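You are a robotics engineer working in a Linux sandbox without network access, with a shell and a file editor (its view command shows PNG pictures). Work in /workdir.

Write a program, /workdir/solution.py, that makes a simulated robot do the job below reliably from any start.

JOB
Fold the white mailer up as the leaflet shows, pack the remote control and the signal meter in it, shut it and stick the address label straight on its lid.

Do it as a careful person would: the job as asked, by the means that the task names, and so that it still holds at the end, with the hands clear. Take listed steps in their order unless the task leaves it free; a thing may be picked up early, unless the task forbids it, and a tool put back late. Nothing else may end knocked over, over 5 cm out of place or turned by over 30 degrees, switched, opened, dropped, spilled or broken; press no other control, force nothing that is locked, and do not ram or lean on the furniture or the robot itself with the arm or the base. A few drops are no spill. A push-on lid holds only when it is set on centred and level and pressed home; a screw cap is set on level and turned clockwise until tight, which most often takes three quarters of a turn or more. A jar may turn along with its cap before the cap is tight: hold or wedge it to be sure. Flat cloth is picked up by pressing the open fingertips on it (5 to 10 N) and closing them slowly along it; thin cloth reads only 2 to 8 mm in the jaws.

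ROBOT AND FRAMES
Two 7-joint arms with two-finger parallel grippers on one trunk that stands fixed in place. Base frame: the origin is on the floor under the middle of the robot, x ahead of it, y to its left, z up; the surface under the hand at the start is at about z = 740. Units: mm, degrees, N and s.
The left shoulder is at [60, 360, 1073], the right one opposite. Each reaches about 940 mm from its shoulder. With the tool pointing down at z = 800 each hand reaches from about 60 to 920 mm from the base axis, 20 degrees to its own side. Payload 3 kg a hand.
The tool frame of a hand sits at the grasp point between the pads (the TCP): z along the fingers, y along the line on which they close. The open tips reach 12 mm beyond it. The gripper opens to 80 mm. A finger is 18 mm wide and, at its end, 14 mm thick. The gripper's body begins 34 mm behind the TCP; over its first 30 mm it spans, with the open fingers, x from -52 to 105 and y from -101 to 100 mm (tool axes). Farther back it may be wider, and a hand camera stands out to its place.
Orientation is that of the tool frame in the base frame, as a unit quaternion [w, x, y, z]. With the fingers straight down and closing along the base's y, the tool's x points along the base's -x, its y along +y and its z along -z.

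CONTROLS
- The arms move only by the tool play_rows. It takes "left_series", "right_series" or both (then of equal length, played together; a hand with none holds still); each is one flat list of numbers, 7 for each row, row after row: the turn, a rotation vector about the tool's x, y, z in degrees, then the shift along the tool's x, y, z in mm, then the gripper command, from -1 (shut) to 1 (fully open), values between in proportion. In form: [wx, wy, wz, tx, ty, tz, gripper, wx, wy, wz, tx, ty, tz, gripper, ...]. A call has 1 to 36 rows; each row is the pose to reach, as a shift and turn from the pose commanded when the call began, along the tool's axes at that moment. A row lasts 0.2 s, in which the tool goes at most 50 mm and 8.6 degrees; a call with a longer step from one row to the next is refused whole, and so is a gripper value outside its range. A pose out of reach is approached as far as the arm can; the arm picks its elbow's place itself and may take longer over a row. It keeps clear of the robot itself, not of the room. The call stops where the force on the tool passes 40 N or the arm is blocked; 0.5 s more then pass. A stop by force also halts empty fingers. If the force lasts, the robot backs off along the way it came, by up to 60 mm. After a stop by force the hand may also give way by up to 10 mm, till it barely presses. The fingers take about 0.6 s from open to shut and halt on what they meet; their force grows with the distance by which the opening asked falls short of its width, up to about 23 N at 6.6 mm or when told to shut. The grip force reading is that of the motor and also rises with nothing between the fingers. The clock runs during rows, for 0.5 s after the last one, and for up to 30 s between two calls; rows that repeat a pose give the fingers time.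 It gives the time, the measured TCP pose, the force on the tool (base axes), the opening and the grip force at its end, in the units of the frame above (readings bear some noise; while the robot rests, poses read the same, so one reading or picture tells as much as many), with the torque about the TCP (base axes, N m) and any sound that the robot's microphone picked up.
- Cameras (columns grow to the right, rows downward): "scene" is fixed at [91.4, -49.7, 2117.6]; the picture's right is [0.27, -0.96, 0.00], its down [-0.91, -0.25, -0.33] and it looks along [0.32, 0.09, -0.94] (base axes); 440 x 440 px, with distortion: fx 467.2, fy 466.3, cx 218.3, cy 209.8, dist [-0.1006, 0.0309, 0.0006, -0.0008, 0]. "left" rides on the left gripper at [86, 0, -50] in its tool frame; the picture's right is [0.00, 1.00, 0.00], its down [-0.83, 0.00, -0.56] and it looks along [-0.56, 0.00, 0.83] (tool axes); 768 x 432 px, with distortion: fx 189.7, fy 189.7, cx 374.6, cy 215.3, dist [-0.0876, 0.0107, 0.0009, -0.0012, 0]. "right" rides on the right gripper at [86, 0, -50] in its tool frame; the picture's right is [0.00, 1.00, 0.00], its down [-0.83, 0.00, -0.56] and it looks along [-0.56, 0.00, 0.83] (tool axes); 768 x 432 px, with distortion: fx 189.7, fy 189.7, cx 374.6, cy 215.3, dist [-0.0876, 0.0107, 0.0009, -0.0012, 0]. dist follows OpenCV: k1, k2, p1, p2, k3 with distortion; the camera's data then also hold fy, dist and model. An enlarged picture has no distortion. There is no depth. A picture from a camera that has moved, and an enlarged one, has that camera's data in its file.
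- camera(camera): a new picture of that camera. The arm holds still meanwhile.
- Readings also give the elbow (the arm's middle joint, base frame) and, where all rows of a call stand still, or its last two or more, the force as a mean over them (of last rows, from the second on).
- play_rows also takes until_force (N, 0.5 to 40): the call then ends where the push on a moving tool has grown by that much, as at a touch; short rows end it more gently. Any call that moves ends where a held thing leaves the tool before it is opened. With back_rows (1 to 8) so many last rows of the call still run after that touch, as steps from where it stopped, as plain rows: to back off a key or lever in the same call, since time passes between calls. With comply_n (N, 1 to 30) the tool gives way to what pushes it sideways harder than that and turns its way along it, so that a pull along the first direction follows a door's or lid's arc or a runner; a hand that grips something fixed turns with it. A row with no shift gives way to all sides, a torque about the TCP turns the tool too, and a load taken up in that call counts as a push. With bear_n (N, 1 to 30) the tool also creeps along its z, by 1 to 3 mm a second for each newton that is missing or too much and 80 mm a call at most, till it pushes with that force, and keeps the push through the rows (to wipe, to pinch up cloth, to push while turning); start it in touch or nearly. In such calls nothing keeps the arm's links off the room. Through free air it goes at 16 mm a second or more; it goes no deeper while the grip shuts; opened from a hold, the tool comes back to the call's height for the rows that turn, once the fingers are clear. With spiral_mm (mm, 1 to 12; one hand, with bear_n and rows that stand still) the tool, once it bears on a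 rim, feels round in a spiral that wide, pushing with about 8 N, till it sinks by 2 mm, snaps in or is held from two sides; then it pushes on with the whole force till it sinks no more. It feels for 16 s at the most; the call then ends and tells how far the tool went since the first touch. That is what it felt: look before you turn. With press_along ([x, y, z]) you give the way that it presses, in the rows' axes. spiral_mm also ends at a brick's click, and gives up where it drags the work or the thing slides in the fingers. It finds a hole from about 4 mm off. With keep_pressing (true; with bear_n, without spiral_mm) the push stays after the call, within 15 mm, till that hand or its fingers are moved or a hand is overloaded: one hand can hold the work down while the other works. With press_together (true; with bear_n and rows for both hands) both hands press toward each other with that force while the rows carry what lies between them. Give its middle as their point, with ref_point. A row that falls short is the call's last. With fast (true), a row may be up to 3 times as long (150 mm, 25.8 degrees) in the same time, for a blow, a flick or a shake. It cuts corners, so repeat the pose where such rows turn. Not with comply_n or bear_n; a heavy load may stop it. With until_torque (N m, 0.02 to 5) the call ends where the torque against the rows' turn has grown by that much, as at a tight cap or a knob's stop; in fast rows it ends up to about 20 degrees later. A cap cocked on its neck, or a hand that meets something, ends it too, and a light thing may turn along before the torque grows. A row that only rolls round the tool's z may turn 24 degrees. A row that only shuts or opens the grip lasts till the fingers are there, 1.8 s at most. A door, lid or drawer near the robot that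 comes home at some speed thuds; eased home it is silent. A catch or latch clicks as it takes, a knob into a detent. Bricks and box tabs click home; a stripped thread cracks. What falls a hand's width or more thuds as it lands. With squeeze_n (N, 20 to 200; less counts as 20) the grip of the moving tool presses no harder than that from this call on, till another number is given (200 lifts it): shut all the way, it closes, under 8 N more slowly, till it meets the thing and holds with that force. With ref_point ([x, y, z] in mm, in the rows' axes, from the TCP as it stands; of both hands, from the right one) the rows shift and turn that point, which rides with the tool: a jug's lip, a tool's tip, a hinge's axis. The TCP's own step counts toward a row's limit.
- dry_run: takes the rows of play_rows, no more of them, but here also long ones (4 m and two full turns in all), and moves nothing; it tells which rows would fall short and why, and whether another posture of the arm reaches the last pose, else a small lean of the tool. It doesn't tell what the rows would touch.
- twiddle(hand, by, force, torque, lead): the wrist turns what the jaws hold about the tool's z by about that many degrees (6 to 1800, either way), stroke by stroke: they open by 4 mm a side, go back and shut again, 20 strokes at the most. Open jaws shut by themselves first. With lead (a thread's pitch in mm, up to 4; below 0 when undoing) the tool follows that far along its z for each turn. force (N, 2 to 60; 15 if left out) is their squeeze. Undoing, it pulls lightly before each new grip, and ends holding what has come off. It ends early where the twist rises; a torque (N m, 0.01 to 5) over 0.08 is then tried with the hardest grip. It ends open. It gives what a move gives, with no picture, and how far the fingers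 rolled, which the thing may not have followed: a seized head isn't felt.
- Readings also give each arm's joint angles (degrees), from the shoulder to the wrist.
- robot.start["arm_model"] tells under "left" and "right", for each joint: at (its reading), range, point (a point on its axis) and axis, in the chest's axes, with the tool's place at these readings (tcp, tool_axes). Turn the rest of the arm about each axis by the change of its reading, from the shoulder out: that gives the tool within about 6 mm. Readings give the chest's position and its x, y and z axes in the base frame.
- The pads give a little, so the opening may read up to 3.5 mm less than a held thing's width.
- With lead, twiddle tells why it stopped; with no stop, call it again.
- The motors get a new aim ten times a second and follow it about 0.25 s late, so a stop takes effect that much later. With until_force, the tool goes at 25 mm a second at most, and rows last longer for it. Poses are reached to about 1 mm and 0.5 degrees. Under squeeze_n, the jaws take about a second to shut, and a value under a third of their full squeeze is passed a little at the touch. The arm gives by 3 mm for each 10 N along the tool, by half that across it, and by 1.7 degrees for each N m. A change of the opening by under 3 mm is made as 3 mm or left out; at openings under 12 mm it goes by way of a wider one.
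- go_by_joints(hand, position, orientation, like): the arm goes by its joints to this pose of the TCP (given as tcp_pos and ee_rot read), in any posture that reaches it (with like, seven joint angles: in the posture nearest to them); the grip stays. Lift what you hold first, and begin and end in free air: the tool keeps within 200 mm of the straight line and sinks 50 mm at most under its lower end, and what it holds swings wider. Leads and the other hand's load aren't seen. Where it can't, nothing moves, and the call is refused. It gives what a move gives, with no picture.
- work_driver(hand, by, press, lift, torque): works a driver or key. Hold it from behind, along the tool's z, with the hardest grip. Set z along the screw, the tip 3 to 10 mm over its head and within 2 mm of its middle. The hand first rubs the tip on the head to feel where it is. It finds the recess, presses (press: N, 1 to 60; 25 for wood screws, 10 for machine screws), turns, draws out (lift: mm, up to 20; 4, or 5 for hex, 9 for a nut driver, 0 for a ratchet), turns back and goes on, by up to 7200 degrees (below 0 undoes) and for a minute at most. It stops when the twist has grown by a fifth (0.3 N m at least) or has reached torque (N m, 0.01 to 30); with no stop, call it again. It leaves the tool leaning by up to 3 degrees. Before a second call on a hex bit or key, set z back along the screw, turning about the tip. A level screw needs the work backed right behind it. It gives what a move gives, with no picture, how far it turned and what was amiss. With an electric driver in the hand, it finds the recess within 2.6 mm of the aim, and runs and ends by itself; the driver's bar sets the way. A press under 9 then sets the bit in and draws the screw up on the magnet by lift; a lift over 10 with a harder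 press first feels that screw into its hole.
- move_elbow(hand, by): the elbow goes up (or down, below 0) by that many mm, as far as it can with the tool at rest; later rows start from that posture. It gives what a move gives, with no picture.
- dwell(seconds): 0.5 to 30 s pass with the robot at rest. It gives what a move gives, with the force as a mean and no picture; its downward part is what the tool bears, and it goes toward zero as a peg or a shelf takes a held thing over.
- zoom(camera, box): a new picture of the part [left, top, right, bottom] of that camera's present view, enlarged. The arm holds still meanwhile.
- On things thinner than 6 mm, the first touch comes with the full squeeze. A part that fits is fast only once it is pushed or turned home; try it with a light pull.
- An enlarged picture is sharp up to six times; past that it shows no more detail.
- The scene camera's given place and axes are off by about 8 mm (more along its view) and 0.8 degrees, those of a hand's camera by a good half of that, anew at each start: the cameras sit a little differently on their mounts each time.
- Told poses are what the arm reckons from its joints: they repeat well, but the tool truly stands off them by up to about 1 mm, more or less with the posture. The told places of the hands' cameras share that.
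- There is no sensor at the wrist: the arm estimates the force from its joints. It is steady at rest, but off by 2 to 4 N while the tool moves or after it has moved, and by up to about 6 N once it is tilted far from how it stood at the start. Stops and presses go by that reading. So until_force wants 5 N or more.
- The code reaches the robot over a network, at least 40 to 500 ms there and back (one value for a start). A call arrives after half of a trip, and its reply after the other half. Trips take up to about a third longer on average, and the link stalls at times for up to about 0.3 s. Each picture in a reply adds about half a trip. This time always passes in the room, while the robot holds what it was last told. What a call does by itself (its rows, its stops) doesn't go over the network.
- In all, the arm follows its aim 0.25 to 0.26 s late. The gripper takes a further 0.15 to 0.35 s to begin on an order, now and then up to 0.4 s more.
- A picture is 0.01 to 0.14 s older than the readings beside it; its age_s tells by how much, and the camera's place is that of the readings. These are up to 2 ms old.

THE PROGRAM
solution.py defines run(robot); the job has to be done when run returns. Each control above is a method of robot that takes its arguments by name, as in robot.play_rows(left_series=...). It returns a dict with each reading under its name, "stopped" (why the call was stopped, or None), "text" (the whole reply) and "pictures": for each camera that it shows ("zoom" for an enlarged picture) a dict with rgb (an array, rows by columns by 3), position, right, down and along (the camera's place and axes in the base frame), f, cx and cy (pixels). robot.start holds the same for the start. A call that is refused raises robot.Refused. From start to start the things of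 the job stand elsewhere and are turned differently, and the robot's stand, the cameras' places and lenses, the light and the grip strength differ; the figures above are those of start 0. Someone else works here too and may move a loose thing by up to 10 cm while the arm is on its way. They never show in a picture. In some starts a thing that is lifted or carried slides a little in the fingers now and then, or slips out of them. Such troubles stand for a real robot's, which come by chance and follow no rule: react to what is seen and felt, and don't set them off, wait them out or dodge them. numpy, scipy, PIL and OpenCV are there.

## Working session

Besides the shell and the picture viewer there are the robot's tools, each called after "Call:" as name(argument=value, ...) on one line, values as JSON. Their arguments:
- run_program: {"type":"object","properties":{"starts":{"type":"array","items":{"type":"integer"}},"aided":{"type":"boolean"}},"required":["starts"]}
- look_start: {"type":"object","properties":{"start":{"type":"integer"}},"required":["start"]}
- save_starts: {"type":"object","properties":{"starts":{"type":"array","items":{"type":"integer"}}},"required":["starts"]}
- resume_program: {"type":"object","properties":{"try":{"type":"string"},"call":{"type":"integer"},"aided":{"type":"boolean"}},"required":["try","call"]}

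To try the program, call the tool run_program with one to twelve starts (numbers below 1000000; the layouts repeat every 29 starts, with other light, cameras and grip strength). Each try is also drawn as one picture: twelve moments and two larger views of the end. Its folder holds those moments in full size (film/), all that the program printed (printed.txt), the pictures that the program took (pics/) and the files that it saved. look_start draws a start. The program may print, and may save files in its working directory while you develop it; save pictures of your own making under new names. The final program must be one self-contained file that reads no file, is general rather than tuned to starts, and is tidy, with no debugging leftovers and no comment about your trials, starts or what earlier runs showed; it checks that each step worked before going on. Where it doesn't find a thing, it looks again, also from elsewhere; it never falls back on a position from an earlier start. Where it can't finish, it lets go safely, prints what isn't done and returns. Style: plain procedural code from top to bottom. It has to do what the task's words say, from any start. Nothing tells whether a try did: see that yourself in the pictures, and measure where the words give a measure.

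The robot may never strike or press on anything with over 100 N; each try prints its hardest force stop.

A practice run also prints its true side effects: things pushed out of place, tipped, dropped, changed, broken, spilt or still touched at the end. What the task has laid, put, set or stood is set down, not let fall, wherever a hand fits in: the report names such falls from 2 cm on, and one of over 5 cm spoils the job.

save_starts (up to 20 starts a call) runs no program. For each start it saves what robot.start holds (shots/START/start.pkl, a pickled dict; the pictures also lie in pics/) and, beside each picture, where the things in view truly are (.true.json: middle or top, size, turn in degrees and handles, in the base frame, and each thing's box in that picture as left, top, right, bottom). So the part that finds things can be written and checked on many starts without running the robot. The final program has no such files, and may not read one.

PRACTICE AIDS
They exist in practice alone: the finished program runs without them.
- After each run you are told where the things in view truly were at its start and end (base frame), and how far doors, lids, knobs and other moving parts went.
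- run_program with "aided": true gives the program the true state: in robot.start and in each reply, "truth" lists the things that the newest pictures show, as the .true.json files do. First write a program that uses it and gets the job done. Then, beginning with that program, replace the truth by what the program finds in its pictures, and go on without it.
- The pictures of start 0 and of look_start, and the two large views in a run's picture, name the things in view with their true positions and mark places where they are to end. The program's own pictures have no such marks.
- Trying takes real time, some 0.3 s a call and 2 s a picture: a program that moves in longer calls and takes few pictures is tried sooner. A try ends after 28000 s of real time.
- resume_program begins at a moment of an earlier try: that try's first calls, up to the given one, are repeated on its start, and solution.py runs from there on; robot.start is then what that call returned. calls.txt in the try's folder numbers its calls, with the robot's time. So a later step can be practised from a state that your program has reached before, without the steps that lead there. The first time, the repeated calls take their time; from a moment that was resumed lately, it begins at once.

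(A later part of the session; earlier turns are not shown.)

```bash
cd /workdir && wc -l src/*.py && cat src/g_label.py src/h_run.py
```

```text
  281 src/a_core.py
  459 src/b_vision.py
  141 src/c_look.py
  219 src/d_plan.py
  340 src/e_fold.py
  223 src/f_pack.py
  192 src/g_label.py
  106 src/h_run.py
 1961 total


# ---------------------------------------------------------------- the label

LABEL_U = 22  # the leaflet shows the label this far to the right of the lid's middle
LABEL_GRIPS = ((36, 0), (38, -15), (38, 15), (41, -30), (41, 30), (45, 0), (45, -45), (45, 45),
               (54, 0), (54, -25), (54, 25), (54, -45), (54, 45))


def solve_joints(hand, pose, joints):
    """Joint angles near the given ones that reach a pose well inside their ranges, or None."""
    low, high = np.array(arm["robot"].start["arm_model"][hand]["range"]).T + [[9], [-9]]
    for _ in range(40):
        position, axes, pivots, directions = forward(hand, joints)
        error = np.append((pose[0] - position) / 300, cv2.Rodrigues(pose[1] @ axes.T)[0])
        if abs(error).max() < 0.004:
            return joints
        slopes = np.hstack([np.cross(directions, position - pivots) / 300, directions]).T
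        for _ in range(2):
            step = np.degrees(slopes.T @ np.linalg.solve(slopes @ slopes.T + 0.003 * np.eye(6), error))
            slopes[:, ((joints <= low) & (step < 0)) | ((joints >= high) & (step > 0))] = 0
        joints = np.clip(joints + step * min(1, 25 / (abs(step).max() + 1e-9)), low, high)
    return None


def posture_for(hand, poses):
    """The posture at the first of some poses from which the arm passes them all most easily, and that ease."""
    low, high = np.array(arm["robot"].start["arm_model"][hand]["range"]).T
    best = (-np.inf, None)
    for wrist in (-110, -50, 50, 110):
        for roll in (-135, 45):
            path = [np.array([natural_joints(hand, *poses[0][:2])[0], 20, 0, 135, wrist, 50, roll], float)]
            for pose in poses:
                path.append(None if path[-1] is None else solve_joints(hand, pose, path[-1]))
            if path[-1] is None:
                continue
            path = np.array(path[1:])
            pivots = np.array([forward(hand, joints)[2] for joints in path])
            ease = min(30, (path - low).min() * 1.5, (high - path).min() * 1.5, path[:, 5].min(),
                       45 - abs(np.diff(path, axis=0)).max(), (pivots[:, 3, 2].min() - 1080) / 4,
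                       (pivots[:, 4:, 0].min() - 170) / 2, (pivots[:, 4:, 2].min() - TABLE - 120) / 2,
                       (np.linalg.norm(pivots - SHOULDER[OTHER[hand]], axis=-1).min() - 250) / 2)
            if ease > best[0]:
                best = (ease, path[0])
    return best


def label_grip(where, grip, u, v, z, opening=0):
    """Jaws above and below the end of a label, which slopes down from them along v; the hand is skewed in its plane."""
    slope, skew, flip = grip
    axes = spin(where[2]) @ turn((1, 0, 0), -slope) @ spin(skew) @ np.array([(-flip, 0, 0), (0, 0, 1), (0, flip, 0)])
    return at(u, v, z, axes, opening, where=where)


def peel_poses(grip):
    """Coming round the label's free end; shutting while the lower finger lifts that end in its arc; peeling it off."""
    slope = grip[0]

    def off(spot, back, up, opening=0):
        v, z = spot + back * unit(180 - slope) + (up + opening / 2) * unit(90 - slope)
        return label_grip(place("label"), grip, 0, v, z, opening)

    lifts = np.linspace(-7 / unit(slope)[0], 28 * unit(slope + 4)[1], 15)
    ends = [(-14 - np.sqrt(28 ** 2 - max(lift, 0) ** 2), 75 + lift) for lift in lifts]
    return ([off(ends[0], back, up, 56) for back, up in ((75, 55), (25, 0), (-15, 0))],
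            [off(end, -15, 0, opening) for end, opening in zip(ends, np.linspace(56, 0, 15))],
            [off((-22, 77), back, up) for back, up in ((14, 4), (25, 12), (40, 34), (90, 70))])


def laying_poses(grip, u=LABEL_U, length=65):
    """Far edge on the lid, then down in an arc round that edge."""
    arc = [(44, 61) + (length - 0.5) * unit(180 - angle) for angle in range(grip[0] + 8, 19, -3)]
    return [label_grip(place("box"), grip, u, v, z) for v, z in [arc[0] + (0, 70), *arc, (45.5 - length, 73.5)]]


def showing_pose(grip):
    return label_grip(place("box"), grip, 0, -120, 170)


def choose_label_grip(hands, laying):
    """The hand, the grip and the postures that suit the feeder best and, if laying, the lid as well."""
    top = heights(("box", "leaflet") if laying else ("leaflet",))
    best = (-np.inf, None)
    for hand in hands:
        for slope, skew in LABEL_GRIPS:
            penalty = abs(skew) / 8 + (slope - 36) / 2 + 6 * (SIDE[hand] * world["label", "y"] > 0)
            for flip in (1, -1):
                grip = (slope, skew, flip)
                near, _, away = peel_poses(grip)
                ways = [near + away[2:]]
                if laying:
                    lay = laying_poses(grip)
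                    ways.append([showing_pose(grip), lay[1], lay[-1], label_grip(place("box"), grip, LABEL_U, -75, 78)])
                if 30 - penalty > best[0] and not any(intrusion(top, pose) for pose in near):
                    eases, postures = zip(*(posture_for(hand, way) for way in ways))
                    if min(eases) - penalty > best[0]:
                        best = (min(eases) - penalty, (hand, grip, postures))
    if best[1] is None:
        raise Trouble("the label is out of reach")
    return best[1]


def measure_label():
    for _ in range(3):
        x, y, _ = place("label")
        bring_hands({"left": aside("left"), "right": watching("right", np.clip(x - 50, 370, 640), y, 270)})
        moved = relocate("right", "label")
        if moved < 20:
            return
        if moved == np.inf:
            search_for("label")
    raise Trouble("the label was not found")


def take_label(hand):
    """Peel the label off the feeder and hold it up in front of the box. Gives the grip."""
    measure_label()
    _, grip, (taking, showing) = choose_label_grip([hand], True)
    near, shut, away = peel_poses(grip)
    other = OTHER[hand]
    travel(other, watching(other, 420, SIDE[hand] * 470, 400))
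    travel(hand, near[0], taking)
    go(hand, *near[:2], mm=20)
    go(hand, near[2], mm=6)
    persist(hand, *shut, *shut[-1:] * 4)
    persist(hand, *away[:3], mm=4)
    go(hand, away[3], shifted(hand, away[3][0] - away[2][0] + (0, 0, 50)), mm=15)
    travel(hand, showing_pose(grip), showing)
    return grip


def label_in_hand(hand, grip):
    """See from the other hand how the label lies in the jaws: its skew, its offset sideways and its free length."""
    other, yaw = OTHER[hand], world["box", "yaw"]
    axes = spin(yaw) @ turn((1, 0, 0), -grip[0] - 4)
    jaws_at = point(0, -120, 170)
    middle = jaws_at + 23 * axes[:, 1]
    feeder = place("label")
    set_place("label", (*middle[:2], yaw))
    world["label", "rise"], world["label", "roll"] = middle[2] - TABLE - 75, -grip[0] - 4.0
    pose = at(0, 120, 330, tool(90), 80, CAMERA)
    travel(other, pose)
    go(other, pose, pose)
    tally = fit_edges([close_view(other, "label")], "label", {**loose("label", 6, 4), ("label", "roll"): 2})
    offset = (point(0, 0, 75 + world["label", "rise"], place("label")) - jaws_at) @ axes
    skew = grip[1] + wrap(yaw - world["label", "yaw"]) * unit(grip[0])[0]
    set_place("label", feeder)
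    world["label", "rise"] = world["label", "roll"] = 0.0
    if share(tally) < 0.4:
        raise Trouble("the label is not in the fingers")
    return skew, offset[0], 42 + offset[1]


def lay_label(hand):
    """Lay the far end on the lid, pin it with the other hand, and draw the finger out from under the near end."""
    other, grip = OTHER[hand], take_label(hand)
    skew, sideways, length = label_in_hand(hand, grip)
    grip, u, box = (grip[0], skew, grip[2]), LABEL_U - sideways, place("box")
    presser = leaning(90, 45)
    go(other, lowest_at(LABEL_U, 90, 120, presser, 20))
    poses = laying_poses(grip, u, length)
    go(hand, poses[0])
    go(hand, poses[1], mm=12)
    go(hand, *poses[2:], mm=4)
    go(other, lowest_at(LABEL_U, 31, 75, presser, 20), mm=12)
    go(other, lowest_at(LABEL_U, 31, 57, presser, 20), mm=3)
    go(hand, *[label_grip(box, grip, u, 45.5 - length + part / 4, 73.5 + part / 3, part) for part in (4, 8, 12, 12)])
    go(hand, label_grip(box, grip, u, -72, 77.5, 12), mm=2)
    go(hand, label_grip(box, grip, u, -120, 170, 12), mm=20)
    go(other, lowest_at(LABEL_U, 31, 75, presser, 20), mm=6)


def press_label(hand):
    """Dab the label down from its far end to its near end."""
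    axes = tool(270)
    bring_hands({OTHER[hand]: aside(OTHER[hand]), hand: at(LABEL_U, 30, 170, axes, 30)})
    go(hand, at(LABEL_U, 30, 75, axes, 30), mm=25)
    for v in (32, 16, 0, -16, -32):
        for opening in (0, 30):
            go(hand, shifted(hand, (0, 0, 5)), *[at(LABEL_U, v, 66, axes, opening)] * 2, mm=18)
            go(hand, at(LABEL_U, v, 54, axes, opening), mm=2, until_force=8)
    go(hand, at(LABEL_U, -32, 150, axes, 0), mm=20)


def label_is_on():
    """Whether the label's print shows where it belongs on the lid."""
    patch = filled([(rectangle(LABEL_U - 24, LABEL_U + 24, -36, 36), 61)])
    spots = point(0, 0, 0) + patch @ spin(world["box", "yaw"]).T
    view = close_view("right", "box")
    low, high = np.int32(project(view, spots).min(axis=0)), np.int32(project(view, spots).max(axis=0))
    patch = view["tones"][low[1]:high[1], low[0]:high[0], 1]
    return np.mean(patch < 0.7 * np.percentile(patch, 80)) > 0.04


# ---------------------------------------------------------------- the job

def let_go(hand):
    """Lay down or release whatever a hand may hold, and take it up."""
    if arm["holding"] and arm["holding"][0] == hand:
        _, where, camera = arm["holding"]
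        go(hand, shifted(hand, (0, 0, TABLE + 150 - arm[hand][0][2])), item_grip(where, camera, 135), mm=20)
        set_down(hand, where, camera)
    if arm[hand][0][2] < TABLE + 180:
        if 0.8 < width(hand) < 14 or width(hand) > arm[hand][2] + 2:
            jaws(hand, width(hand) + (24 if width(hand) < 30 else 6), slack=99)
        lift_off(hand, TABLE + 200 - arm[hand][0][2])


def recover(trouble):
    """Get both hands clear, first the one that was at work."""
    print("Trouble:", trouble)
    for hand in (arm["busy"], OTHER[arm["busy"]], arm["busy"]):
        try:
            let_go(hand)
        except (Trouble, arm["robot"].Refused) as more:
            print("Trouble:", more)
        arm[hand] = (*measured(hand), arm[hand][2])
    arm["holding"] = None


def achieve(what, step, done, stage=None, **aims):
    """Do a step till the result looks right, with the mailer in another place after every second failure.

    The aims are the angles at which the step should leave some hinges.
    """
    for attempt in range(6):
        if stage:
            make_ready(stage, [place("box")] if attempt in (2, 4) else [])
        try:
            step()
        except (Trouble, arm["robot"].Refused) as trouble:
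            recover(trouble)
        look(aims)
        if done():
            return
    raise Trouble(what + " failed")


def fasten(*hinges):
    """Note hinges that are now held square."""
    world["fast"] = world["fast"] + hinges
    world.update(dict.fromkeys(hinges, 90.0))


def fold_box():
    wings = dict.fromkeys(("left wing", "right wing"), 90)
    achieve("raising the front wall", raise_front_wall, lambda: world["front"] > 72, "front", front=88)
    achieve("creasing the tuck flap", crease_tuck, lambda: world["tuck"] > 45, "flaps", tuck=66)
    achieve("creasing the wings", crease_wings, lambda: min(map(world.get, wings)) > 70, "flaps", **wings)
    achieve("raising the back wall", raise_back_wall, lambda: world["back"] > 77, "ears", back=83, lid=-77, front=85)
    for hand in ("right", "left"):
        ears = dict.fromkeys((hand + " back ear", hand + " front ear"), 87)
        achieve("folding the ears in", lambda: fold_ears(hand), lambda: min(map(world.get, ears)) > 65, "ears", **ears)
    for hand in ("right", "left"):
        clicks = arm["clicks"]
        achieve("rolling a side wall", lambda: roll_side(hand),
                lambda: arm["clicks"] > clicks and world[hand + " outer"] > 82, hand,
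                **dict.fromkeys(SIDE_PANELS[hand], 90))
        fasten("back", hand + " front ear", hand + " back ear", *SIDE_PANELS[hand])


def fill_box():
    for name in ITEMS:
        achieve("packing the " + name, lambda: pack(name), lambda: lies_inside(name))
        world["packed"].append(name)


def shut_box():
    """The box is first turned with its front to the hand that is to bring the label."""
    front = world["front hand"] = choose_label_grip(HANDS, False)[0]
    make_ready("lid")
    achieve("swinging the lid up", lambda: swing_lid(front, OTHER[front]), lambda: world["lid"] > -10, lid=10)
    achieve("shutting the lid", lambda: tuck_in(front, OTHER[front]), lambda: world["lid"] > 84, lid=90, tuck=90)
    fasten("lid", "tuck", "left wing", "right wing")


def label_box():
    achieve("laying the label on the lid", lambda: lay_label(world["front hand"]), label_is_on)
    achieve("sticking the label on", lambda: press_label(world["front hand"]), label_is_on)


def run(robot):
    arm.update(robot=robot, reply=robot.start, clicks=0, holding=None, busy="right")
    arm.update({hand: (*measured(hand), 80) for hand in HANDS})
    world.update({(hand, k): 0.0 for hand in HANDS for k in range(6)}, **dict.fromkeys(PANELS, 0.0))
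    world.update(packed=[], fast=("floor",))
    set_place("box", (0, 0, 0))
    parts = [("finding the things", survey), ("folding the mailer", fold_box), ("packing it", fill_box),
             ("shutting it", shut_box), ("labelling it", label_box)]
    while parts:
        try:
            parts[0][1]()
        except (Trouble, robot.Refused) as trouble:
            recover(trouble)
            print("Not done:", ", ".join(name for name, _ in parts))
            return
        parts.pop(0)
    print("The mailer is folded, packed, shut and labelled.")
```

```bash
cd /workdir && cat src/c_look.py && cat dev/fakeall.sh && cat dev/fake.py
```

```text
# ---------------------------------------------------------------- looking

def rise(height=200):
    """Take both hands straight up to a height above the table, as far as they can go."""
    for hand in (arm["busy"], OTHER[arm["busy"]]):
        if arm[hand][0][2] < TABLE + height - 5:
            go(hand, shifted(hand, (0, 0, TABLE + height - arm[hand][0][2])), slack=60)


def watching(hand, x, y, z=330, camera=270, tilt=15):
    """The pose that holds a hand's camera over a point of the table, or as near to it as the arm reaches."""
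    position, axes, opening = at(-y, x, z, tool(mirrored(hand, camera), tilt, 270, SQUARE), 80, CAMERA, SQUARE)
    wrist = (position - 210 * axes[:, 2] - SHOULDER[hand]) * (1, 1, 0)
    return position - wrist * max(0, 1 - 750 / np.linalg.norm(wrist)), axes, opening


def aside(hand, by=340):
    return watching(hand, 440, -SIDE[hand] * by)


def bring_hands(poses, *elbows):
    """Take both hands through free air to two poses, the one whose way is clearer first."""
    rise()
    room = {hand: np.linalg.norm(poses[hand][0][:2] - arm[OTHER[hand]][0][:2]) for hand in HANDS}
    first, second = sorted(HANDS, key=room.get, reverse=True)
    postures = {hand: np.add(natural_joints(hand, *poses[hand][:2]), change) for hand, change in elbows}
    try:
        travel(first, poses[first], postures.get(first))
    except Trouble:
        travel(second, aside(second))
        travel(first, poses[first], postures.get(first))
    travel(second, poses[second], postures.get(second))
    move({hand: [poses[hand]] * 3 for hand in HANDS})


def overhead(camera=270, tilt=15, apart=135, ahead=-35, z=330):
    """Poses that hold the two cameras left and right above the middle of the mailer."""
    points = corners(plates("box"))
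    x, y, _ = (points.min(axis=0) + points.max(axis=0)) / 2
    return {hand: watching(hand, x + ahead, y - SIDE[hand] * apart, z, camera, tilt) for hand in HANDS}


def swings(hinge):
    """The angles at which a hinge is looked for."""
    return np.arange(-114 if hinge == "lid" else 0, 130 if hinge.endswith(("front", "back", "tuck", "wing")) else 91, 6)


def partly_raised():
    """States in which a back wall may be left that was let go early. The lid's weight can rock the floor up."""
    level = [{"back": wall, "lid": -0.75 * wall, "left back ear": 0, "right back ear": 0} for wall in (0, 16, 32, 48)]
    return level + [dict(state, floor=0.6 * state["back"]) for state in level[1:]]


def fit_box(views, aims):
    """Fit the mailer from the angles aimed at, the last known ones and searched ones. Gives the best fit's share."""
    known, fits = dict(world), []
    starts = [({}, {}), (aims, {}), ({}, {hinge: swings(hinge) for hinge in aims})][:3 if aims else 1]
    for guess, choices in starts + [(state, {}) for state in partly_raised() if "back" in aims]:
        spread = {name: 3 for name in PANELS if name not in world["fast"]} | dict.fromkeys((*aims, *guess), 20)
        world.update(known, **guess)
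        search(views, {**choices, **round_about(6, 2)})
        fit_edges(views, "box", loose("box", 20, 10), (12, 6))
        search(views, choices)
        tally = fit_edges(views, "box", {**loose("box", 10, 5), **spread}, (6, 4, 2.5, 1.5, 1.5))
        score = sum(3 * found - 2 * sought for sought, found in tally.values()) + 25 * (guess is aims)
        fits.append((score, share(tally), dict(world)))
    _, found, best = max(fits, key=lambda fit: fit[0])
    world.update(best)
    world.update({name: min(world[name], 90.0) for name in PANELS if name.endswith(("ear", "lid"))})
    return found


def look(aims):
    """Measure the mailer from above. Hinges that may stand anywhere are given with the angles aimed at."""
    bring_hands(overhead())
    before = dict(world)
    for attempt in range(3):
        if attempt:
            world.update(before)
            bring_hands(overhead(z=280 + 70 * attempt))
            views = [wide_view(hand) for hand in HANDS]
            if world["back"] < 30:
                find(views, "box", place("box") if attempt == 1 else None)
            else:
                if "lid" not in world["fast"] and "lid" not in aims:
                    aims = {**aims, "lid": world["lid"]}
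                hinge = next(iter(aims), "lid")
                angles = swings(hinge) if aims else [world["lid"]]
                find_folded(views, 170 * attempt, np.arange(-60, 61, 10), hinge, angles[::-3])
                find_folded(views, 40, np.arange(-12, 13, 3), hinge, angles[::-2])
            bring_hands(overhead())
        if fit_box([close_view(hand, "box") for hand in HANDS], aims) > 0.55:
            return
    raise Trouble("the mailer was not found")


def calibrate():
    """Find how the hand cameras sit on their mounts, from pictures of the flat blank taken from three sides."""
    mounts = {(hand, k): 4 if k < 3 else 0.5 for hand in HANDS for k in range(6)}
    for _ in range(3):
        views = []
        for poses in (overhead(z=270), overhead(0, 0, 250, 0, 260), overhead(90, 0, 130, 130, 290),
                      overhead(0, 0, 220, 60, 330), overhead()):
            move({hand: [pose] for hand, pose in poses.items()})
            views += [close_view(hand, "box") for hand in HANDS]
        world.update(dict.fromkeys(mounts, 0.0))
        fit_edges(views, "box", {**loose("box", 30, 10), **mounts}, (20, 14, 10, 6, 4, 2.5, 1.5))
        if min(share(fit_edges([view], "box", loose("box", 0.01, 0.01), (2,))) for view in views) > 0.6:
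            return
        world.update(dict.fromkeys(mounts, 0.0))
        find([wide_view(hand) for hand in HANDS], "box")
    raise Trouble("the flat mailer could not be measured")


def survey():
    """Find the table and everything on it."""
    views, names = [], ("box", "leaflet", "label", *ITEMS)
    for x, apart, z in ((440, 200, 400), (540, 330, 370), (360, 140, 450)):
        move({hand: [watching(hand, x, 30 - SIDE[hand] * apart, z)] for hand in HANDS})
        views += [wide_view(hand) for hand in HANDS]
        find_table(views)
        if all(find(views, name) for name in names):
            break
    else:
        raise Trouble("not all of the things were found")
    calibrate()
    find_table(views)
    for name in names[1:]:
        find(views, name)


def relocate(hand, name):
    """Measure a loose thing from where the hand is. Tells how far it lay from where it was last seen."""
    before = place(name)
    view = wide_view(hand)
    if not find([view], name, before):
        return np.inf
    fit_edges([close_view(hand, name)], name, loose(name, 10, 8))
    return np.linalg.norm(place(name)[:2] - before[:2]) + abs(wrap(place(name)[2] - before[2], 180))
cd /workdir; (python dev/fake.py $(seq 0 14) > /tmp/f1.txt 2>&1 &  python dev/fake.py $(seq 15 28) > /tmp/f2.txt 2>&1; wait); cat /tmp/f1.txt /tmp/f2.txt | grep -v "^The m" | sed 's/\. / /g; s/\.\]/]/g; s/  */ /g; s/ lay_label:arms=[0-9]*//; s/ raise_back_wall:arms=3//; s/ -90\]/]/g; s/ 270\]/]/g; s/[SD][0-9]*=\[ */[/g; s/ROLLr=\[[^]]*\] //; s/park /P/g; s/remote=\[[^]]*\]/r/; s/meter=\[[^]]*\]/m/' > /tmp/fall.txt; grep ":\|TROUBLE" /tmp/fall.txt
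"""Kinematic stand-in for the robot: checks reach, joint limits and arm-arm distance for every layout."""
import sys,time,pickle,traceback; sys.path.insert(0,'/workdir/dev')
import glob
exec(compile(''.join(open(f).read() for f in sorted(glob.glob('/workdir/src/[a-h]_*.py'))).replace('for hand in fingers) < 1.5','for hand in fingers) < -1').replace('7.5 < thickness < 12','True'),'sol','exec'))
np.set_printoptions(precision=0,suppress=True,linewidth=200)
import os; V=os.environ.get('V')
ST=pickle.load(open('/workdir/shots/1/start.pkl','rb'))
def seg(a,b,n=6): return np.linspace(a,b,n)
class Fake:
    Refused=RuntimeError
    def __init__(s):
        s.start=ST; s.q={h:np.array(ST[h+'_joint angles'],float) for h in HANDS}; s.w={h:80 for h in HANDS}; s.notes={}; s.t=0; s.last=0
    def note(s,kind,val):
        fr=[f.name for f in traceback.extract_stack() if f.filename=='sol' and f.name not in('go','move','<lambda>','achieve','fold_box','run','fill_box','shut_box','label_box','jaws','travel','bring_hands','bear','rise')]
        fr=fr or ['survey']
        k=(fr[0] if fr[0]!='make_ready' or len(fr)<2 else fr[1])+':'+kind; s.notes[k]=max(s.notes.get(k,0),round(val))
    def track(s,h,p,R,q,it=12):
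        low,high=np.array(ST['arm_model'][h]['range']).T
        for i in range(it):
            p1,R1,P,A=forward(h,q); e=np.append((p-p1)/300,cv2.Rodrigues(R@R1.T)[0])
            if abs(e).max()<0.002 and i: break
            J=np.hstack([np.cross(A,p1-P)/300,A]).T
            for _ in range(2):
                d=np.degrees(J.T@np.linalg.solve(J@J.T+0.001*np.eye(6),e)); J[:,((q<=low)&(d<0))|((q>=high)&(d>0))]=0
            q=np.clip(q+d*min(1,15/(abs(d).max()+1e-9)),low,high)
        p1,R1,P,A=forward(h,q); return q,np.linalg.norm(p1-p)+100*np.linalg.norm(cv2.Rodrigues(R@R1.T)[0])
    def body(s,h):
        p,R,P,A=forward(h,s.q[h])
        pts=np.vstack([seg(P[1],P[3]),seg(P[3],P[4],8),seg(P[4],P[6],3),seg(P[6],p-110*R[:,2],2),p+seg((0,-72,-66),(0,72,-66))@R.T,p+np.array([(86,0,-62),(0,0,0)])@R.T])
        return pts,np.array([65]*6+[55]*8+[55]*3+[45]*2+[33]*6+[20,10])
    def check(s):
        (a,ra),(b,rb)=s.body('left'),s.body('right')
        d=(np.linalg.norm(a[:,None]-b,axis=2)-ra[:,None]-rb).min()
        if d<-2: s.note('arms',-d)
        for pts,r in((a,ra),(b,rb)):
            d=(under(s.top,pts[:-8])+TABLE-pts[:-8,2]+r[:-8]*0.7).max()
            if d>0: s.note('link',d)
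    def reply(s):
        r={'stopped':None,'text':'','heard':'click'}
        for h in HANDS:
            p,R=s.pose[h]; x,y,z,w=Rotation.from_matrix(R).as_quat()
            r.update({h+'_tcp_pos':p,h+'_ee_rot':[w,x,y,z],h+'_width':s.w[h],h+'_wrist_force':[0,0,0],h+'_joint angles':s.q[h]})
        return r
    def play_rows(s,**kw):
        base=dict(s.pose); rows={h:np.reshape(kw[h+'_series'],(-1,7)) for h in HANDS if h+'_series' in kw}
        for k in range(len(next(iter(rows.values())))):
            for h,r in rows.items():
                p,R=base[h]; s.pose[h]=(p+R@r[k,3:6],R@turn(r[k,:3],1)); s.w[h]=max((r[k,6]+1)*40,s.held)
                q,e=s.track(h,*s.pose[h],s.q[h]); s.q[h]=q
                if e>3:
                    s.note('reach'+h[0],e)
                    if V and e>s.last+8: s.last=e; print('  reach',h,round(e),s.pose[h][0],q,[f.name+':'+str(f.lineno) for f in traceback.extract_stack()[-6:-2]])
                elif k==0: s.last=0
                P=s.pose[h][0]+hand_points(s.pose[h][1],s.w[h]); t=under(s.top,P); d=np.where(t>0,t+TABLE-P[:,2],0).max()
                if d>0 and not s.free: s.note('hit'+h[0],d)
            if k%2==0: s.check()
            s.t+=0.2
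        s.t+=0.8
        return s.reply()
    def go_by_joints(s,hand,position,orientation,like):
        w,x,y,z=orientation; s.pose[hand]=(np.array(position),Rotation.from_quat([x,y,z,w]).as_matrix())
        s.q[hand],e=s.track(hand,*s.pose[hand],np.array(like),60); s.t+=2
        if e>3: s.note('go'+hand[0],e)
        s.check(); return s.reply()
    def dwell(s,seconds): s.t+=seconds; return s.reply()
L=pickle.load(open('/workdir/dev/layouts.pkl','rb'))
def look(aims): bring_hands(overhead()); world.update(aims)
def relocate(h,n): fake.held=SIZES[n][1] if n!='label' else 0; fake.free=n=='label'; return 0
def lies_inside(n): fake.held=3; return True
def label_is_on(): return True
def close_view(*a): return None
def fit_edges(*a): return {'label':(9,9)}
def recover(t): fake.notes['TROUBLE '+str(t)]=1; rise()
def survey(): 
    world.update(L[layout]); world['packed']=[]; world['edge']=max(244,world['leaflet','x']-465); fake.top=heights(('label','leaflet'),2)
    for poses in (overhead(z=270), overhead(0, 0, 250, 0, 260), overhead(90, 0, 130, 130, 290),overhead(0, 0, 220, 60, 330), overhead()): move({hand: [pose] for hand, pose in poses.items()})
_c=choose_label_grip
def choose_label_grip(*a):
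    t=time.time(); r=_c(*a); fake.notes[f'{r[0]} {r[1]}']=round(time.time()-t); return r
_p=park
def park(n,t): _p(n,t); fake.notes['park '+n]=place(n); fake.held=3
_s=slide_blank
def slide_blank(g,p): _s(g,p); fake.notes['S%d'%len(fake.notes)]=place('box')
_r=roll_side
def roll_side(h): fake.notes['ROLL'+h[0]]=place('box'); _r(h)
_d=drag
def drag(p): _d(p); fake.held=3; fake.notes['D%d'%len(fake.notes)]=place('box')
for layout in map(int,sys.argv[1:]):
    fake=Fake(); world.clear(); arm['reply']=ST; fake.pose={h:measured(h) for h in HANDS}; fake.held=3; fake.free=False
    run(fake); print(layout,'t=%.0f'%fake.t,' '.join(f'{k}={v}' for k,v in fake.notes.items()),flush=True)
```

```bash
cd /workdir && cat src/a_core.py && cat src/d_plan.py
```

```text
"""Fold the white mailer, pack the remote control and the signal meter, shut it and stick the label on.

Lengths are in mm and angles in degrees. The mailer's own frame has its origin on the table under the middle
of the floor panel: u runs to the right, v toward the lid and z up. Azimuths count from u toward v.
"""
import cv2
import numpy as np
from scipy.spatial.transform import Rotation

HANDS = ("left", "right")
SIDE = {"left": -1, "right": 1}
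OTHER = {"left": "right", "right": "left"}
TABLE = 740.0
DOWN = np.diag([-1.0, 1.0, -1.0])
TIP = (0, 0, 12)
CAMERA = (86, 0, -50)
SHOULDER = {"left": np.array([60, 360, 1073.0]), "right": np.array([60, -360, 1073.0])}
ELBOW_OUT = (-105, 28, 100, 15, 0, -30, 0)  # changes to the joint angles of an arm's natural posture
ELBOW_IN = (55, 28, -42, 0, -15, -30, 25)
SQUARE = (0, 0, -90)  # a frame in which u is the robot's right and v is straight ahead
ITEMS = ("remote", "meter")

arm = {}    # the robot, its last reply, and the pose and opening asked of each hand
world = {}  # what has been measured: places, hinge angles, camera mounts, colours


class Trouble(Exception):
    """A step did not go as planned."""


# ---------------------------------------------------------------- geometry

def turn(axis, degrees):
    return cv2.Rodrigues(np.radians(degrees) * np.array(axis, float))[0]


def spin(degrees):
    return turn((0, 0, 1), degrees)


def unit(degrees):
    return np.array([np.cos(np.radians(degrees)), np.sin(np.radians(degrees))])


def wrap(degrees, period=360):
    return (degrees + period / 2) % period - period / 2


def rectangle(u0, u1, v0, v1):
    return np.array([(u0, v0), (u1, v0), (u1, v1), (u0, v1)], float)


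def place(name):
    return np.array([world[name, "x"], world[name, "y"], world[name, "yaw"]])


def set_place(name, where):
    world[name, "x"], world[name, "y"], world[name, "yaw"] = map(float, where)


def laid(outline, where):
    """An outline carried from a thing's own frame to its place on the table."""
    return np.asarray(outline, float) @ spin(where[2])[:2, :2].T + where[:2]


def point(u, v, z, where=None):
    x, y, yaw = place("box") if where is None else where
    return np.array([x, y, TABLE]) + spin(yaw) @ (u, v, z)


def along_box(vector):
    return np.asarray(vector, float) @ spin(world["box", "yaw"])


def tool(camera, tilt=0, toward=0, where=None):
    """Fingers down with the camera at an azimuth, then the tips swung by tilt toward another azimuth."""
    yaw = world["box", "yaw"] if where is None else where[2]
    return spin(yaw) @ turn((*unit(toward - 90), 0), tilt) @ spin(camera - 180) @ DOWN


def leaning(camera, lean):
    return tool(camera, lean, camera + 180)


def at(u, v, z, axes, opening=0, spot=TIP, where=None):
    """The pose that brings a spot of the tool to a point of the mailer's frame."""
    return point(u, v, z, where) - axes @ np.array(spot, float), axes, opening


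def lowest_at(u, v, z, axes, opening=0, across=0):
    """The pose that brings the lowest line of the rounded fingertips to a point."""
    return at(u, v, z + 1.5, axes, opening, (7.5 * np.clip(-20 * axes[2, 0], -1, 1), across, 10.5))


def mirrored(hand, azimuth):
    return azimuth if hand == "right" else 180 - azimuth


# ---------------------------------------------------------------- motion

def measured(hand):
    w, x, y, z = arm["reply"][hand + "_ee_rot"]
    return np.array(arm["reply"][hand + "_tcp_pos"], float), Rotation.from_quat([x, y, z, w]).as_matrix()


def tip(hand):
    position, axes = measured(hand)
    return along_box(position + axes @ TIP - point(0, 0, 0))


def force(hand):
    return along_box(arm["reply"][hand + "_wrist_force"])


def width(hand):
    return arm["reply"][hand + "_width"]


def off_shoulder(hand, position, axes):
    """A position moved away from the shoulder, where the elbow cannot bend far enough for an upright hand."""
    wrist = position - 210 * axes[:, 2] - SHOULDER[hand]
    distance = np.linalg.norm(wrist[:2])
    short = 88 + np.sqrt(max(0, 210 ** 2 - wrist[2] ** 2)) - distance
    return position + np.append(wrist[:2] / distance, 0) * max(0, short) * (axes[2, 2] < -0.9)


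def rows_along(hand, way, mm, degrees):
    position, axes, _ = arm[hand]
    rows = []
    for goal, goal_axes, opening in way:
        swing = Rotation.from_matrix(axes.T @ goal_axes).as_rotvec(degrees=True)
        count = int(max(1, np.ceil(np.linalg.norm(goal - position) / mm), np.ceil(np.linalg.norm(swing) / degrees)))
        for part in np.arange(1, count + 1) / count:
            turned = axes @ turn(swing, part)
            rows.append((off_shoulder(hand, position + (goal - position) * part, turned), turned, opening))
        position, axes = goal, goal_axes
    return rows


def move(ways, mm=40, degrees=8, slack=12, **options):
    """Play one list of poses (position, axes, opening) for each hand, at most mm and degrees a row."""
    rows = {hand: rows_along(hand, way, mm, degrees) for hand, way in ways.items()}
    count, arm["busy"] = max(map(len, rows.values())), next(iter(ways))
    for first in range(0, count, 36):
        batch = {hand: [mine[min(k, len(mine) - 1)] for k in range(first, min(first + 36, count))]
                 for hand, mine in rows.items()}
        series = {}
        for hand, mine in batch.items():
            start, start_axes, _ = arm[hand]
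            series[hand + "_series"] = [float(number) for position, axes, opening in mine for number in (
                *Rotation.from_matrix(start_axes.T @ axes).as_rotvec(degrees=True),
                *((position - start) @ start_axes), np.clip(opening / 40 - 1, -1, 1))]
        reply = arm["reply"] = arm["robot"].play_rows(**series, **options)
        arm["clicks"] += "click" in str(reply.get("heard"))
        stop = reply["stopped"]
        for hand, mine in batch.items():
            astray = stop or "bear_n" in options or f"{hand} hand out of reach" in reply["text"]
            arm[hand] = (*measured(hand), mine[-1][2]) if astray else mine[-1]
        if stop and ("left the tool" in stop or "until_force" in options):
            return False
        if stop:
            raise Trouble("a move was stopped: " + stop)
        for hand in batch:
            if np.linalg.norm(measured(hand)[0] - arm[hand][0]) > slack:
                raise Trouble(f"the {hand} hand fell short of its aim")
    return True


def go(hand, *way, **options):
    return move({hand: way}, **options)


def persist(hand, *way, **options):
    """Follow a short way, and finish it slowly where a jolt of the card stops the move."""
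    try:
        go(hand, *way, **options)
    except Trouble:
        go(hand, *way[-1:] * 3, **{**options, "mm": 1.2})


def shifted(hand, by=(0, 0, 0), opening=None):
    position, axes, asked = arm[hand]
    return position + by, axes, asked if opening is None else opening


def jaws(hand, opening, rows=4, **options):
    go(hand, *[shifted(hand, opening=opening)] * rows, **options)
    return width(hand)


def wait(seconds):
    arm["reply"] = arm["robot"].dwell(seconds=seconds)


def edge_on(ways, newtons):
    """Go slowly from pose to pose till the push on the hands has grown by some newtons. Tells at which pose."""
    free = {hand: force(hand) for hand in ways}
    for step, poses in enumerate(zip(*ways.values())):
        move({hand: [pose] for hand, pose in zip(ways, poses)}, mm=2.5, slack=25)
        if np.mean([np.linalg.norm(force(hand) - free[hand]) for hand in ways]) > newtons:
            break
    return step


def feel_table(poses):
    """Set fingertips gently on the table, where their poses would just touch it. Tells how high each one met it."""
    def raised(heights):
        return {hand: [(position + (0, 0, heights[hand]), *rest)] for hand, (position, *rest) in poses.items()}

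    for z, mm in ((40, 30), (6, 11)):
        move(raised(dict.fromkeys(poses, z)), mm=mm)
    move(raised(dict.fromkeys(poses, -2)), mm=1.2, until_force=30)
    met = {hand: measured(hand)[0][2] - pose[0][2] for hand, pose in poses.items()}
    if max(met.values()) > 4.5:
        raise Trouble("a finger came down on something")
    move(raised({hand: z + 3 for hand, z in met.items()}))
    return met


def bear(hand, newtons, by=(0, 0, 0), rows=6):
    """Press straight down and keep the push while the other hand works."""
    down = [float(number) for number in -arm[hand][1][2]]
    go(hand, *[shifted(hand, by)] * rows, bear_n=newtons, keep_pressing=True, press_along=down)


def lift_off(hand, by=20):
    pose = shifted(hand, (0, 0, by))
    go(hand, pose, pose, mm=15, slack=99)
    arm[hand] = (*measured(hand), pose[2])


def natural_joints(hand, position, axes):
    bearing = SIDE[hand] * np.degrees(np.arctan2(*(position - SHOULDER[hand])[1::-1]))
    camera = wrap(SIDE[hand] * np.degrees(np.arctan2(axes[1, 0], axes[0, 0])) + 90) + 90
    return [bearing, -10, 0, 145, 0, 40, bearing - camera]


def forward(hand, joints):
    """The pose of the tool, and a point on each joint's axis and its direction, at some joint angles."""
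    start = arm["robot"].start
    model = start["arm_model"][hand]
    axes, origin = np.array(start["chest axes"]).T, np.array(start["chest position"], float)
    pivots, directions = [], []
    for pivot, direction, angle in zip(model["point"], model["axis"], joints - np.array(model["at"])):
        pivots.append(origin + axes @ pivot)
        directions.append(axes @ direction)
        axes = axes @ turn(direction, angle)
        origin = pivots[-1] - axes @ pivot
    return origin + axes @ model["tcp"], axes @ np.array(model["tool_axes"]).T, np.array(pivots), np.array(directions)


def by_joints(hand, position, axes, like=None):
    """Tells whether the robot found a way."""
    x, y, z, w = Rotation.from_matrix(axes).as_quat().tolist()
    posture = {} if like is None else {"like": [float(angle) for angle in like]}
    try:
        arm["reply"] = arm["robot"].go_by_joints(hand=hand, position=position.tolist(), orientation=[w, x, y, z],
                                                 **posture)
    except arm["robot"].Refused:
        return False
    if arm["reply"]["stopped"]:
        arm[hand] = (*measured(hand), arm[hand][2])
        raise Trouble("a move was stopped: " + arm["reply"]["stopped"])
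    arm[hand] = (position, axes, arm[hand][2])
    return True


def travel(hand, pose, joints=None):
    """Go through free air into the given posture or one with the elbow up: at once, in stages or by way of another."""
    position, axes = off_shoulder(hand, *pose[:2]), pose[1]
    like = natural_joints(hand, position, axes) if joints is None else joints
    for _ in range(2):
        if by_joints(hand, position, axes, like):
            return
        for stage in np.linspace(arm["reply"][hand + "_joint angles"], like, 6)[1:-1]:
            spot, turned = forward(hand, stage)[:2]
            by_joints(hand, np.append(spot[:2], max(spot[2], TABLE + 280)), turned, stage)
        if by_joints(hand, position, axes, like):
            return
        if not by_joints(hand, position, axes):
            raise Trouble(f"the {hand} arm found no way")


# ---------------------------------------------------------------- room to work

# The room that the card and the hands take in each stage: rectangles of the mailer's frame and their lowest height.
SIDES = (rectangle(-222, 222, -55, 55), 0)
FLAT = [SIDES, (rectangle(-140, 140, -60, 200), 0), (rectangle(-80, 80, 200, 265), 0)]
ROLLING = [SIDES, (rectangle(-100, 100, 0, 180), 45), (rectangle(0, 256, -45, -15), 0),
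           (rectangle(0, 343, -63, 23), 46), (rectangle(-200, 255, -160, 80), 57)]
ZONES = {
    "front": FLAT + [(rectangle(-140, 140, -140, 0), 0), (rectangle(-160, 160, -230, 230), 25)],
    "flaps": FLAT + [(rectangle(-175, 175, 155, 185), 0), (rectangle(0, 110, 180, 374), 31),
                     (rectangle(0, 150, 180, 285), 31), (rectangle(-260, 260, 60, 222), 46)],
    "ears": [SIDES, (rectangle(-140, 140, -60, 212), 0), (rectangle(-80, 80, 212, 236), 40),
             (rectangle(-286, 286, -104, 104), 48), (rectangle(-245, 245, -195, 195), 70)],
    "right": ROLLING,
    "left": [(outline * (-1, 1), z) for outline, z in ROLLING],
    "packing": [(rectangle(-125, 125, -160, 190), 5)],
    "lid": [(rectangle(-115, 115, -200, 300), 5), (rectangle(-130, 130, -270, 360), 70)],
}
# How near to the robot the mailer may lie in each stage, for the sake of the elbows.
NEAREST = {"front": 380, "flaps": 312, "ears": 420, "right": 400, "left": 400, "packing": 390, "lid": 400}
LEFT_FROM = 44  # where the mailer lies farther left than this, the left hand works on its far end

CORNERS = np.array([(1, -1), (1, 1), (-1, 1), (-1, -1)])
PLAY = (5, 5, 1.5)  # by which the flat blank lags behind the fingers that slide it

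# Points on the body of a hand, its camera and its wrist, in the tool's frame.
HAND = np.array([(x, y, z) for x in (-31, 31) for y in range(-102, 103, 17) for z in (-34, -100)]
                + [(x, y, -160) for x in (-45, 45) for y in (-45, 45)]
                + [(-52, 17, -46), (-52, -17, -46), (68, 0, -57), (86, 12, -45), (86, -12, -45),
                   (105, 15, -58), (105, -15, -58)], float)


def heights(names, margin=10):
    """How high some things stand over each cell of the map, with a margin round them."""
    top = np.full(GRID.shape[:2], -1.0)
    for name in names:
        if name == "box":
            for panel, plate in plates("box").items():
                points = corners({panel: plate})
                hull = cv2.convexHull(np.float32(points[:, :2]))[:, 0]
                top = np.maximum(top, np.where(covered([hull], (0, 0, 0), 6), points[:, 2].max() - TABLE + 1, -1))
            continue
        height = SIZES[name][3] + 5
        if name == "leaflet":
            height = np.clip(((GRID - place(name)[:2]) @ unit(world[name, "yaw"] + 90) + margin) * 1.4, 3, 275)
        top = np.maximum(top, np.where(covered([footprint(name)], place(name), margin), height, -1))
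    return top


def under(image, points):
    """The values of a map under points (x, y)."""
    column, row = np.moveaxis(np.round(cells(points)).astype(int), -1, 0)
    return image[np.clip(row, 0, image.shape[0] - 1), np.clip(column, 0, image.shape[1] - 1)]


def hand_points(axes, opening):
    """Points on a hand and its fingertips, from the TCP, along the base's axes."""
    fingers = [(x, y * (opening / 2 + 13), 12) for x in (-9, 9) for y in (-1, 1)]
    return np.vstack([HAND, fingers]) @ axes.T


def intrusion(top, pose):
    """How deep a hand would be in the things on a map of heights; 0 where it is clear of them."""
    points = pose[0] + hand_points(*pose[1:])
    return max(0, np.max(under(top, points) + TABLE - points[:, 2]))


def within_reach(hand, pose):
    distance = np.linalg.norm((pose[0] - SHOULDER[hand])[:2])
    return 305 < distance < 785 and -195 < natural_joints(hand, *pose[:2])[6] < 105


def wrist_roll(hand, pose):
    """How far the last joint has to turn from where the hand is to a pose."""
    return abs(natural_joints(hand, *pose[:2])[6] - natural_joints(hand, *arm[hand][:2])[6])


def filled(zone):
    """Points (u, v, z) that fill a zone."""
    blocks = []
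    for outline, z in zone:
        (u0, v0), (u1, v1) = outline.min(axis=0), outline.max(axis=0)
        grid = np.meshgrid(np.linspace(u0, u1, int((u1 - u0) / 25) + 2),
                           np.linspace(v0, v1, int((v1 - v0) / 25) + 2), [z])
        blocks.append(np.stack(grid, -1).reshape(-1, 3))
    return np.vstack(blocks)


def loose_items():
    return [name for name in ITEMS if name not in world["packed"]]


def spread_over(outline, places):
    """An outline laid at each of many places."""
    places = np.array(places)
    cosine, sine = unit(places[:, 2])[..., None]
    u, v = outline[:, :2].T
    return places[:, None, :2] + np.stack([cosine * u - sine * v, sine * u + cosine * v], -1)


def crowding(stage, places, margin):
    """A cost for each of some places: what would be in the way there in a stage, or how it is too near the robot."""
    points = filled(ZONES[stage])
    spots = spread_over(points, places)
    if stage == "flaps":
        spots = np.where(places[:, 1, None, None] > LEFT_FROM, spread_over(points * (-1, 1, 1), places), spots)
    depths = [np.maximum(0, (under(heights(names, margin), spots) - points[:, 2]).max(axis=1))
              for names in (("label", "leaflet"), *zip(loose_items()))]
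    nearest = max(world["edge"] + (110 if stage == "lid" else 62), NEAREST[stage] - 6) + margin
    cost = 15 * depths[0] + sum(20 * (depth > 0) for depth in depths[1:]) + 25 * np.maximum(0, nearest - places[:, 0])
    if stage == "ears":
        for hand in HANDS:
            hinges = spread_over(np.array([(SIDE[hand] * 92, 51)]), places)[:, 0]
            cost += 10 * np.maximum(0, 452 + margin - np.linalg.norm(hinges - SHOULDER[hand][:2], axis=1))
    if stage == "lid":
        cost += 3 * np.maximum(0, 190 - np.linalg.norm(places[:, :2] - laid((0, -140), place("label")), axis=1))
    return cost


def work_place(stage, start, facing, shunned):
    """A place for a stage with the mailer turned about as facing, fit for later stages if may be; or the start."""
    grid = np.meshgrid(np.arange(310, 640, 8), np.arange(-160, 260, 8), facing + np.array([-10, 0, 10]))
    places = np.vstack([np.stack(grid, -1).reshape(-1, 3), start])
    cost = (3 * abs(wrap(places[:, 2] - facing)) + 0.25 * abs(places[:, 0] - 450) + 0.003 * (places[:, 1] - 20) ** 2
            + 0.05 * np.linalg.norm(places[:, :2] - start[:2], axis=1)
            + sum(150 * (np.linalg.norm(places[:, :2] - where[:2], axis=1) < 40) for where in shunned))
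    cost[:-1] += crowding(stage, places[:-1], 12) + 60
    cost[-1] += crowding(stage, places[-1:], 5)[0] + 100 * max(0, abs(wrap(start[2] - facing)) - 13)
    if np.argmin(cost) == len(cost) - 1:
        return start
    later = list(ZONES)[list(ZONES).index(stage) + 1:-2]
    suits = np.cumprod([crowding(name, places[:-1], 12) <= 40 for name in later], axis=0)
    return places[np.argmin(cost[:-1] - 25 * np.sum(suits, axis=0))]


def between(start, goal, about=(0, 0)):
    """Places at small steps from one to another, with a point of the mailer going in a straight line."""
    first, last = laid(about, start), laid(about, goal)
    count = int(max(np.linalg.norm(last - first) / 12, abs(goal[2] - start[2]) / 3)) + 1
    yaws = np.linspace(start[2], goal[2], count + 1)[1:]
    middles = np.linspace(first, last, count + 1)[1:]
    return [np.array([*(middle - np.array(about) @ np.array([unit(yaw), unit(yaw + 90)])), yaw])
            for middle, yaw in zip(middles, yaws)]


def stances():
    """For each hand and each side for its camera, the cells of the map on which its shut fingers can stand."""
    top, found = heights(("label", "leaflet"), 18), {}
    for hand in HANDS:
        distance = np.linalg.norm(GRID - SHOULDER[hand][:2], axis=-1)
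        for camera in (270, 315, 0, 240, 45):
            free = (distance > 278) & (distance < 785) & (GRID[..., 0] > 230)
            for x, y, z in hand_points(tool(mirrored(hand, camera), where=SQUARE), 0):
                free &= np.roll(top, (-round(x / CELL), -round(y / CELL)), (0, 1)) <= z + 12
            found[hand, camera] = free
    return found


def strokes(path, stands):
    """Split a path into stretches, each made with the fingers in two opposite corners: (grips, places) each."""
    spots = spread_over(CORNERS * (154, 68), path)
    found, first = [], 0
    while first < len(path) - 1:
        options = []
        for right, left in zip(range(4), (2, 3, 0, 1)):
            apart = spots[first:, left, 1] - spots[first:, right, 1]
            grips, length = {}, len(path)
            for hand, corner in (("right", right), ("left", left)):
                runs = {camera: np.append(under(free, spots[first:, corner]) & (apart > -20), False).argmin()
                        for (owner, camera), free in stands.items() if owner == hand}
                camera = max(runs, key=runs.get)
                grips[hand] = (CORNERS[corner], tool(mirrored(hand, camera), where=SQUARE))
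                length = min(length, runs[camera])
            options.append((length, apart[:length + 1].min(), grips))
        length, _, grips = max(options, key=lambda option: option[:2])
        if length < 2:
            return None
        found.append((grips, path[first:first + length]))
        first += length - 1
    return found


def plan_slide(start, goal):
    """Strokes that take the flat blank clear of things: slide it to a free spot, turn it there, slide it on."""
    middle = (0, 45)
    outline = np.vstack([rim(panel, 14)[0] for panel in BLANK if np.ptp(panel, axis=0).min() > 14])
    gaps = [cv2.distanceTransform(np.uint8(~covered([footprint(name)], place(name))), cv2.DIST_L2, 5) * CELL
            for name in ("label", "leaflet", *loose_items())]
    gaps[1] = np.minimum(gaps[1], np.maximum(GRID[..., 0] - 180, 0))
    short, paths = wrap(goal[2] - start[2]), []
    for swing in (short, short - np.sign(short) * 360)[:1 + (abs(short) > 120)]:
        end = np.array([*goal[:2], start[2] + swing])
        paths.append([start] + between(start, end, middle))
        for x in np.arange(max(world["edge"] + 110, 380), world["leaflet", "x"] - 180, 25):
            for y in range(-100, 230, 30):
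                first, second = (np.array([*((x, y) - laid(middle, (0, 0, yaw))), yaw]) for yaw in (start[2], end[2]))
                paths.append([start] + between(start, first) + between(first, second, middle) + between(second, end))
    best, stands = (np.inf, None), stances()
    for path in paths:
        spots = spread_over(outline, path[1:])
        room = [under(gap, spots).min(axis=1) for gap in gaps]
        cost = (len(path) + sum(np.sum(np.maximum(0, 16 - gap) ** 2) / 8 for gap in room[:2])
                + sum(25 * (gap.min() < 10) for gap in room[2:]))
        if cost < best[0] and (plan := strokes(path, stands)):
            best = min(best, (cost + 10 * len(plan), plan), key=lambda option: option[0])
    if best[1] is None:
        raise Trouble("the blank cannot be taken hold of")
    return best[1]


def room_taken(stage, where, path):
    """The cells that have to be free of loose things for a stage and for the way to it."""
    taken = covered([outline for outline, z in ZONES[stage] if z < 25], where, 4)
    fingers = [rectangle(139, 174, 52, 88) * corner for corner in CORNERS if world["front"] < 60]
    for step in path:
        taken |= covered(plan_view() + fingers, step, 6)
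    return taken
```

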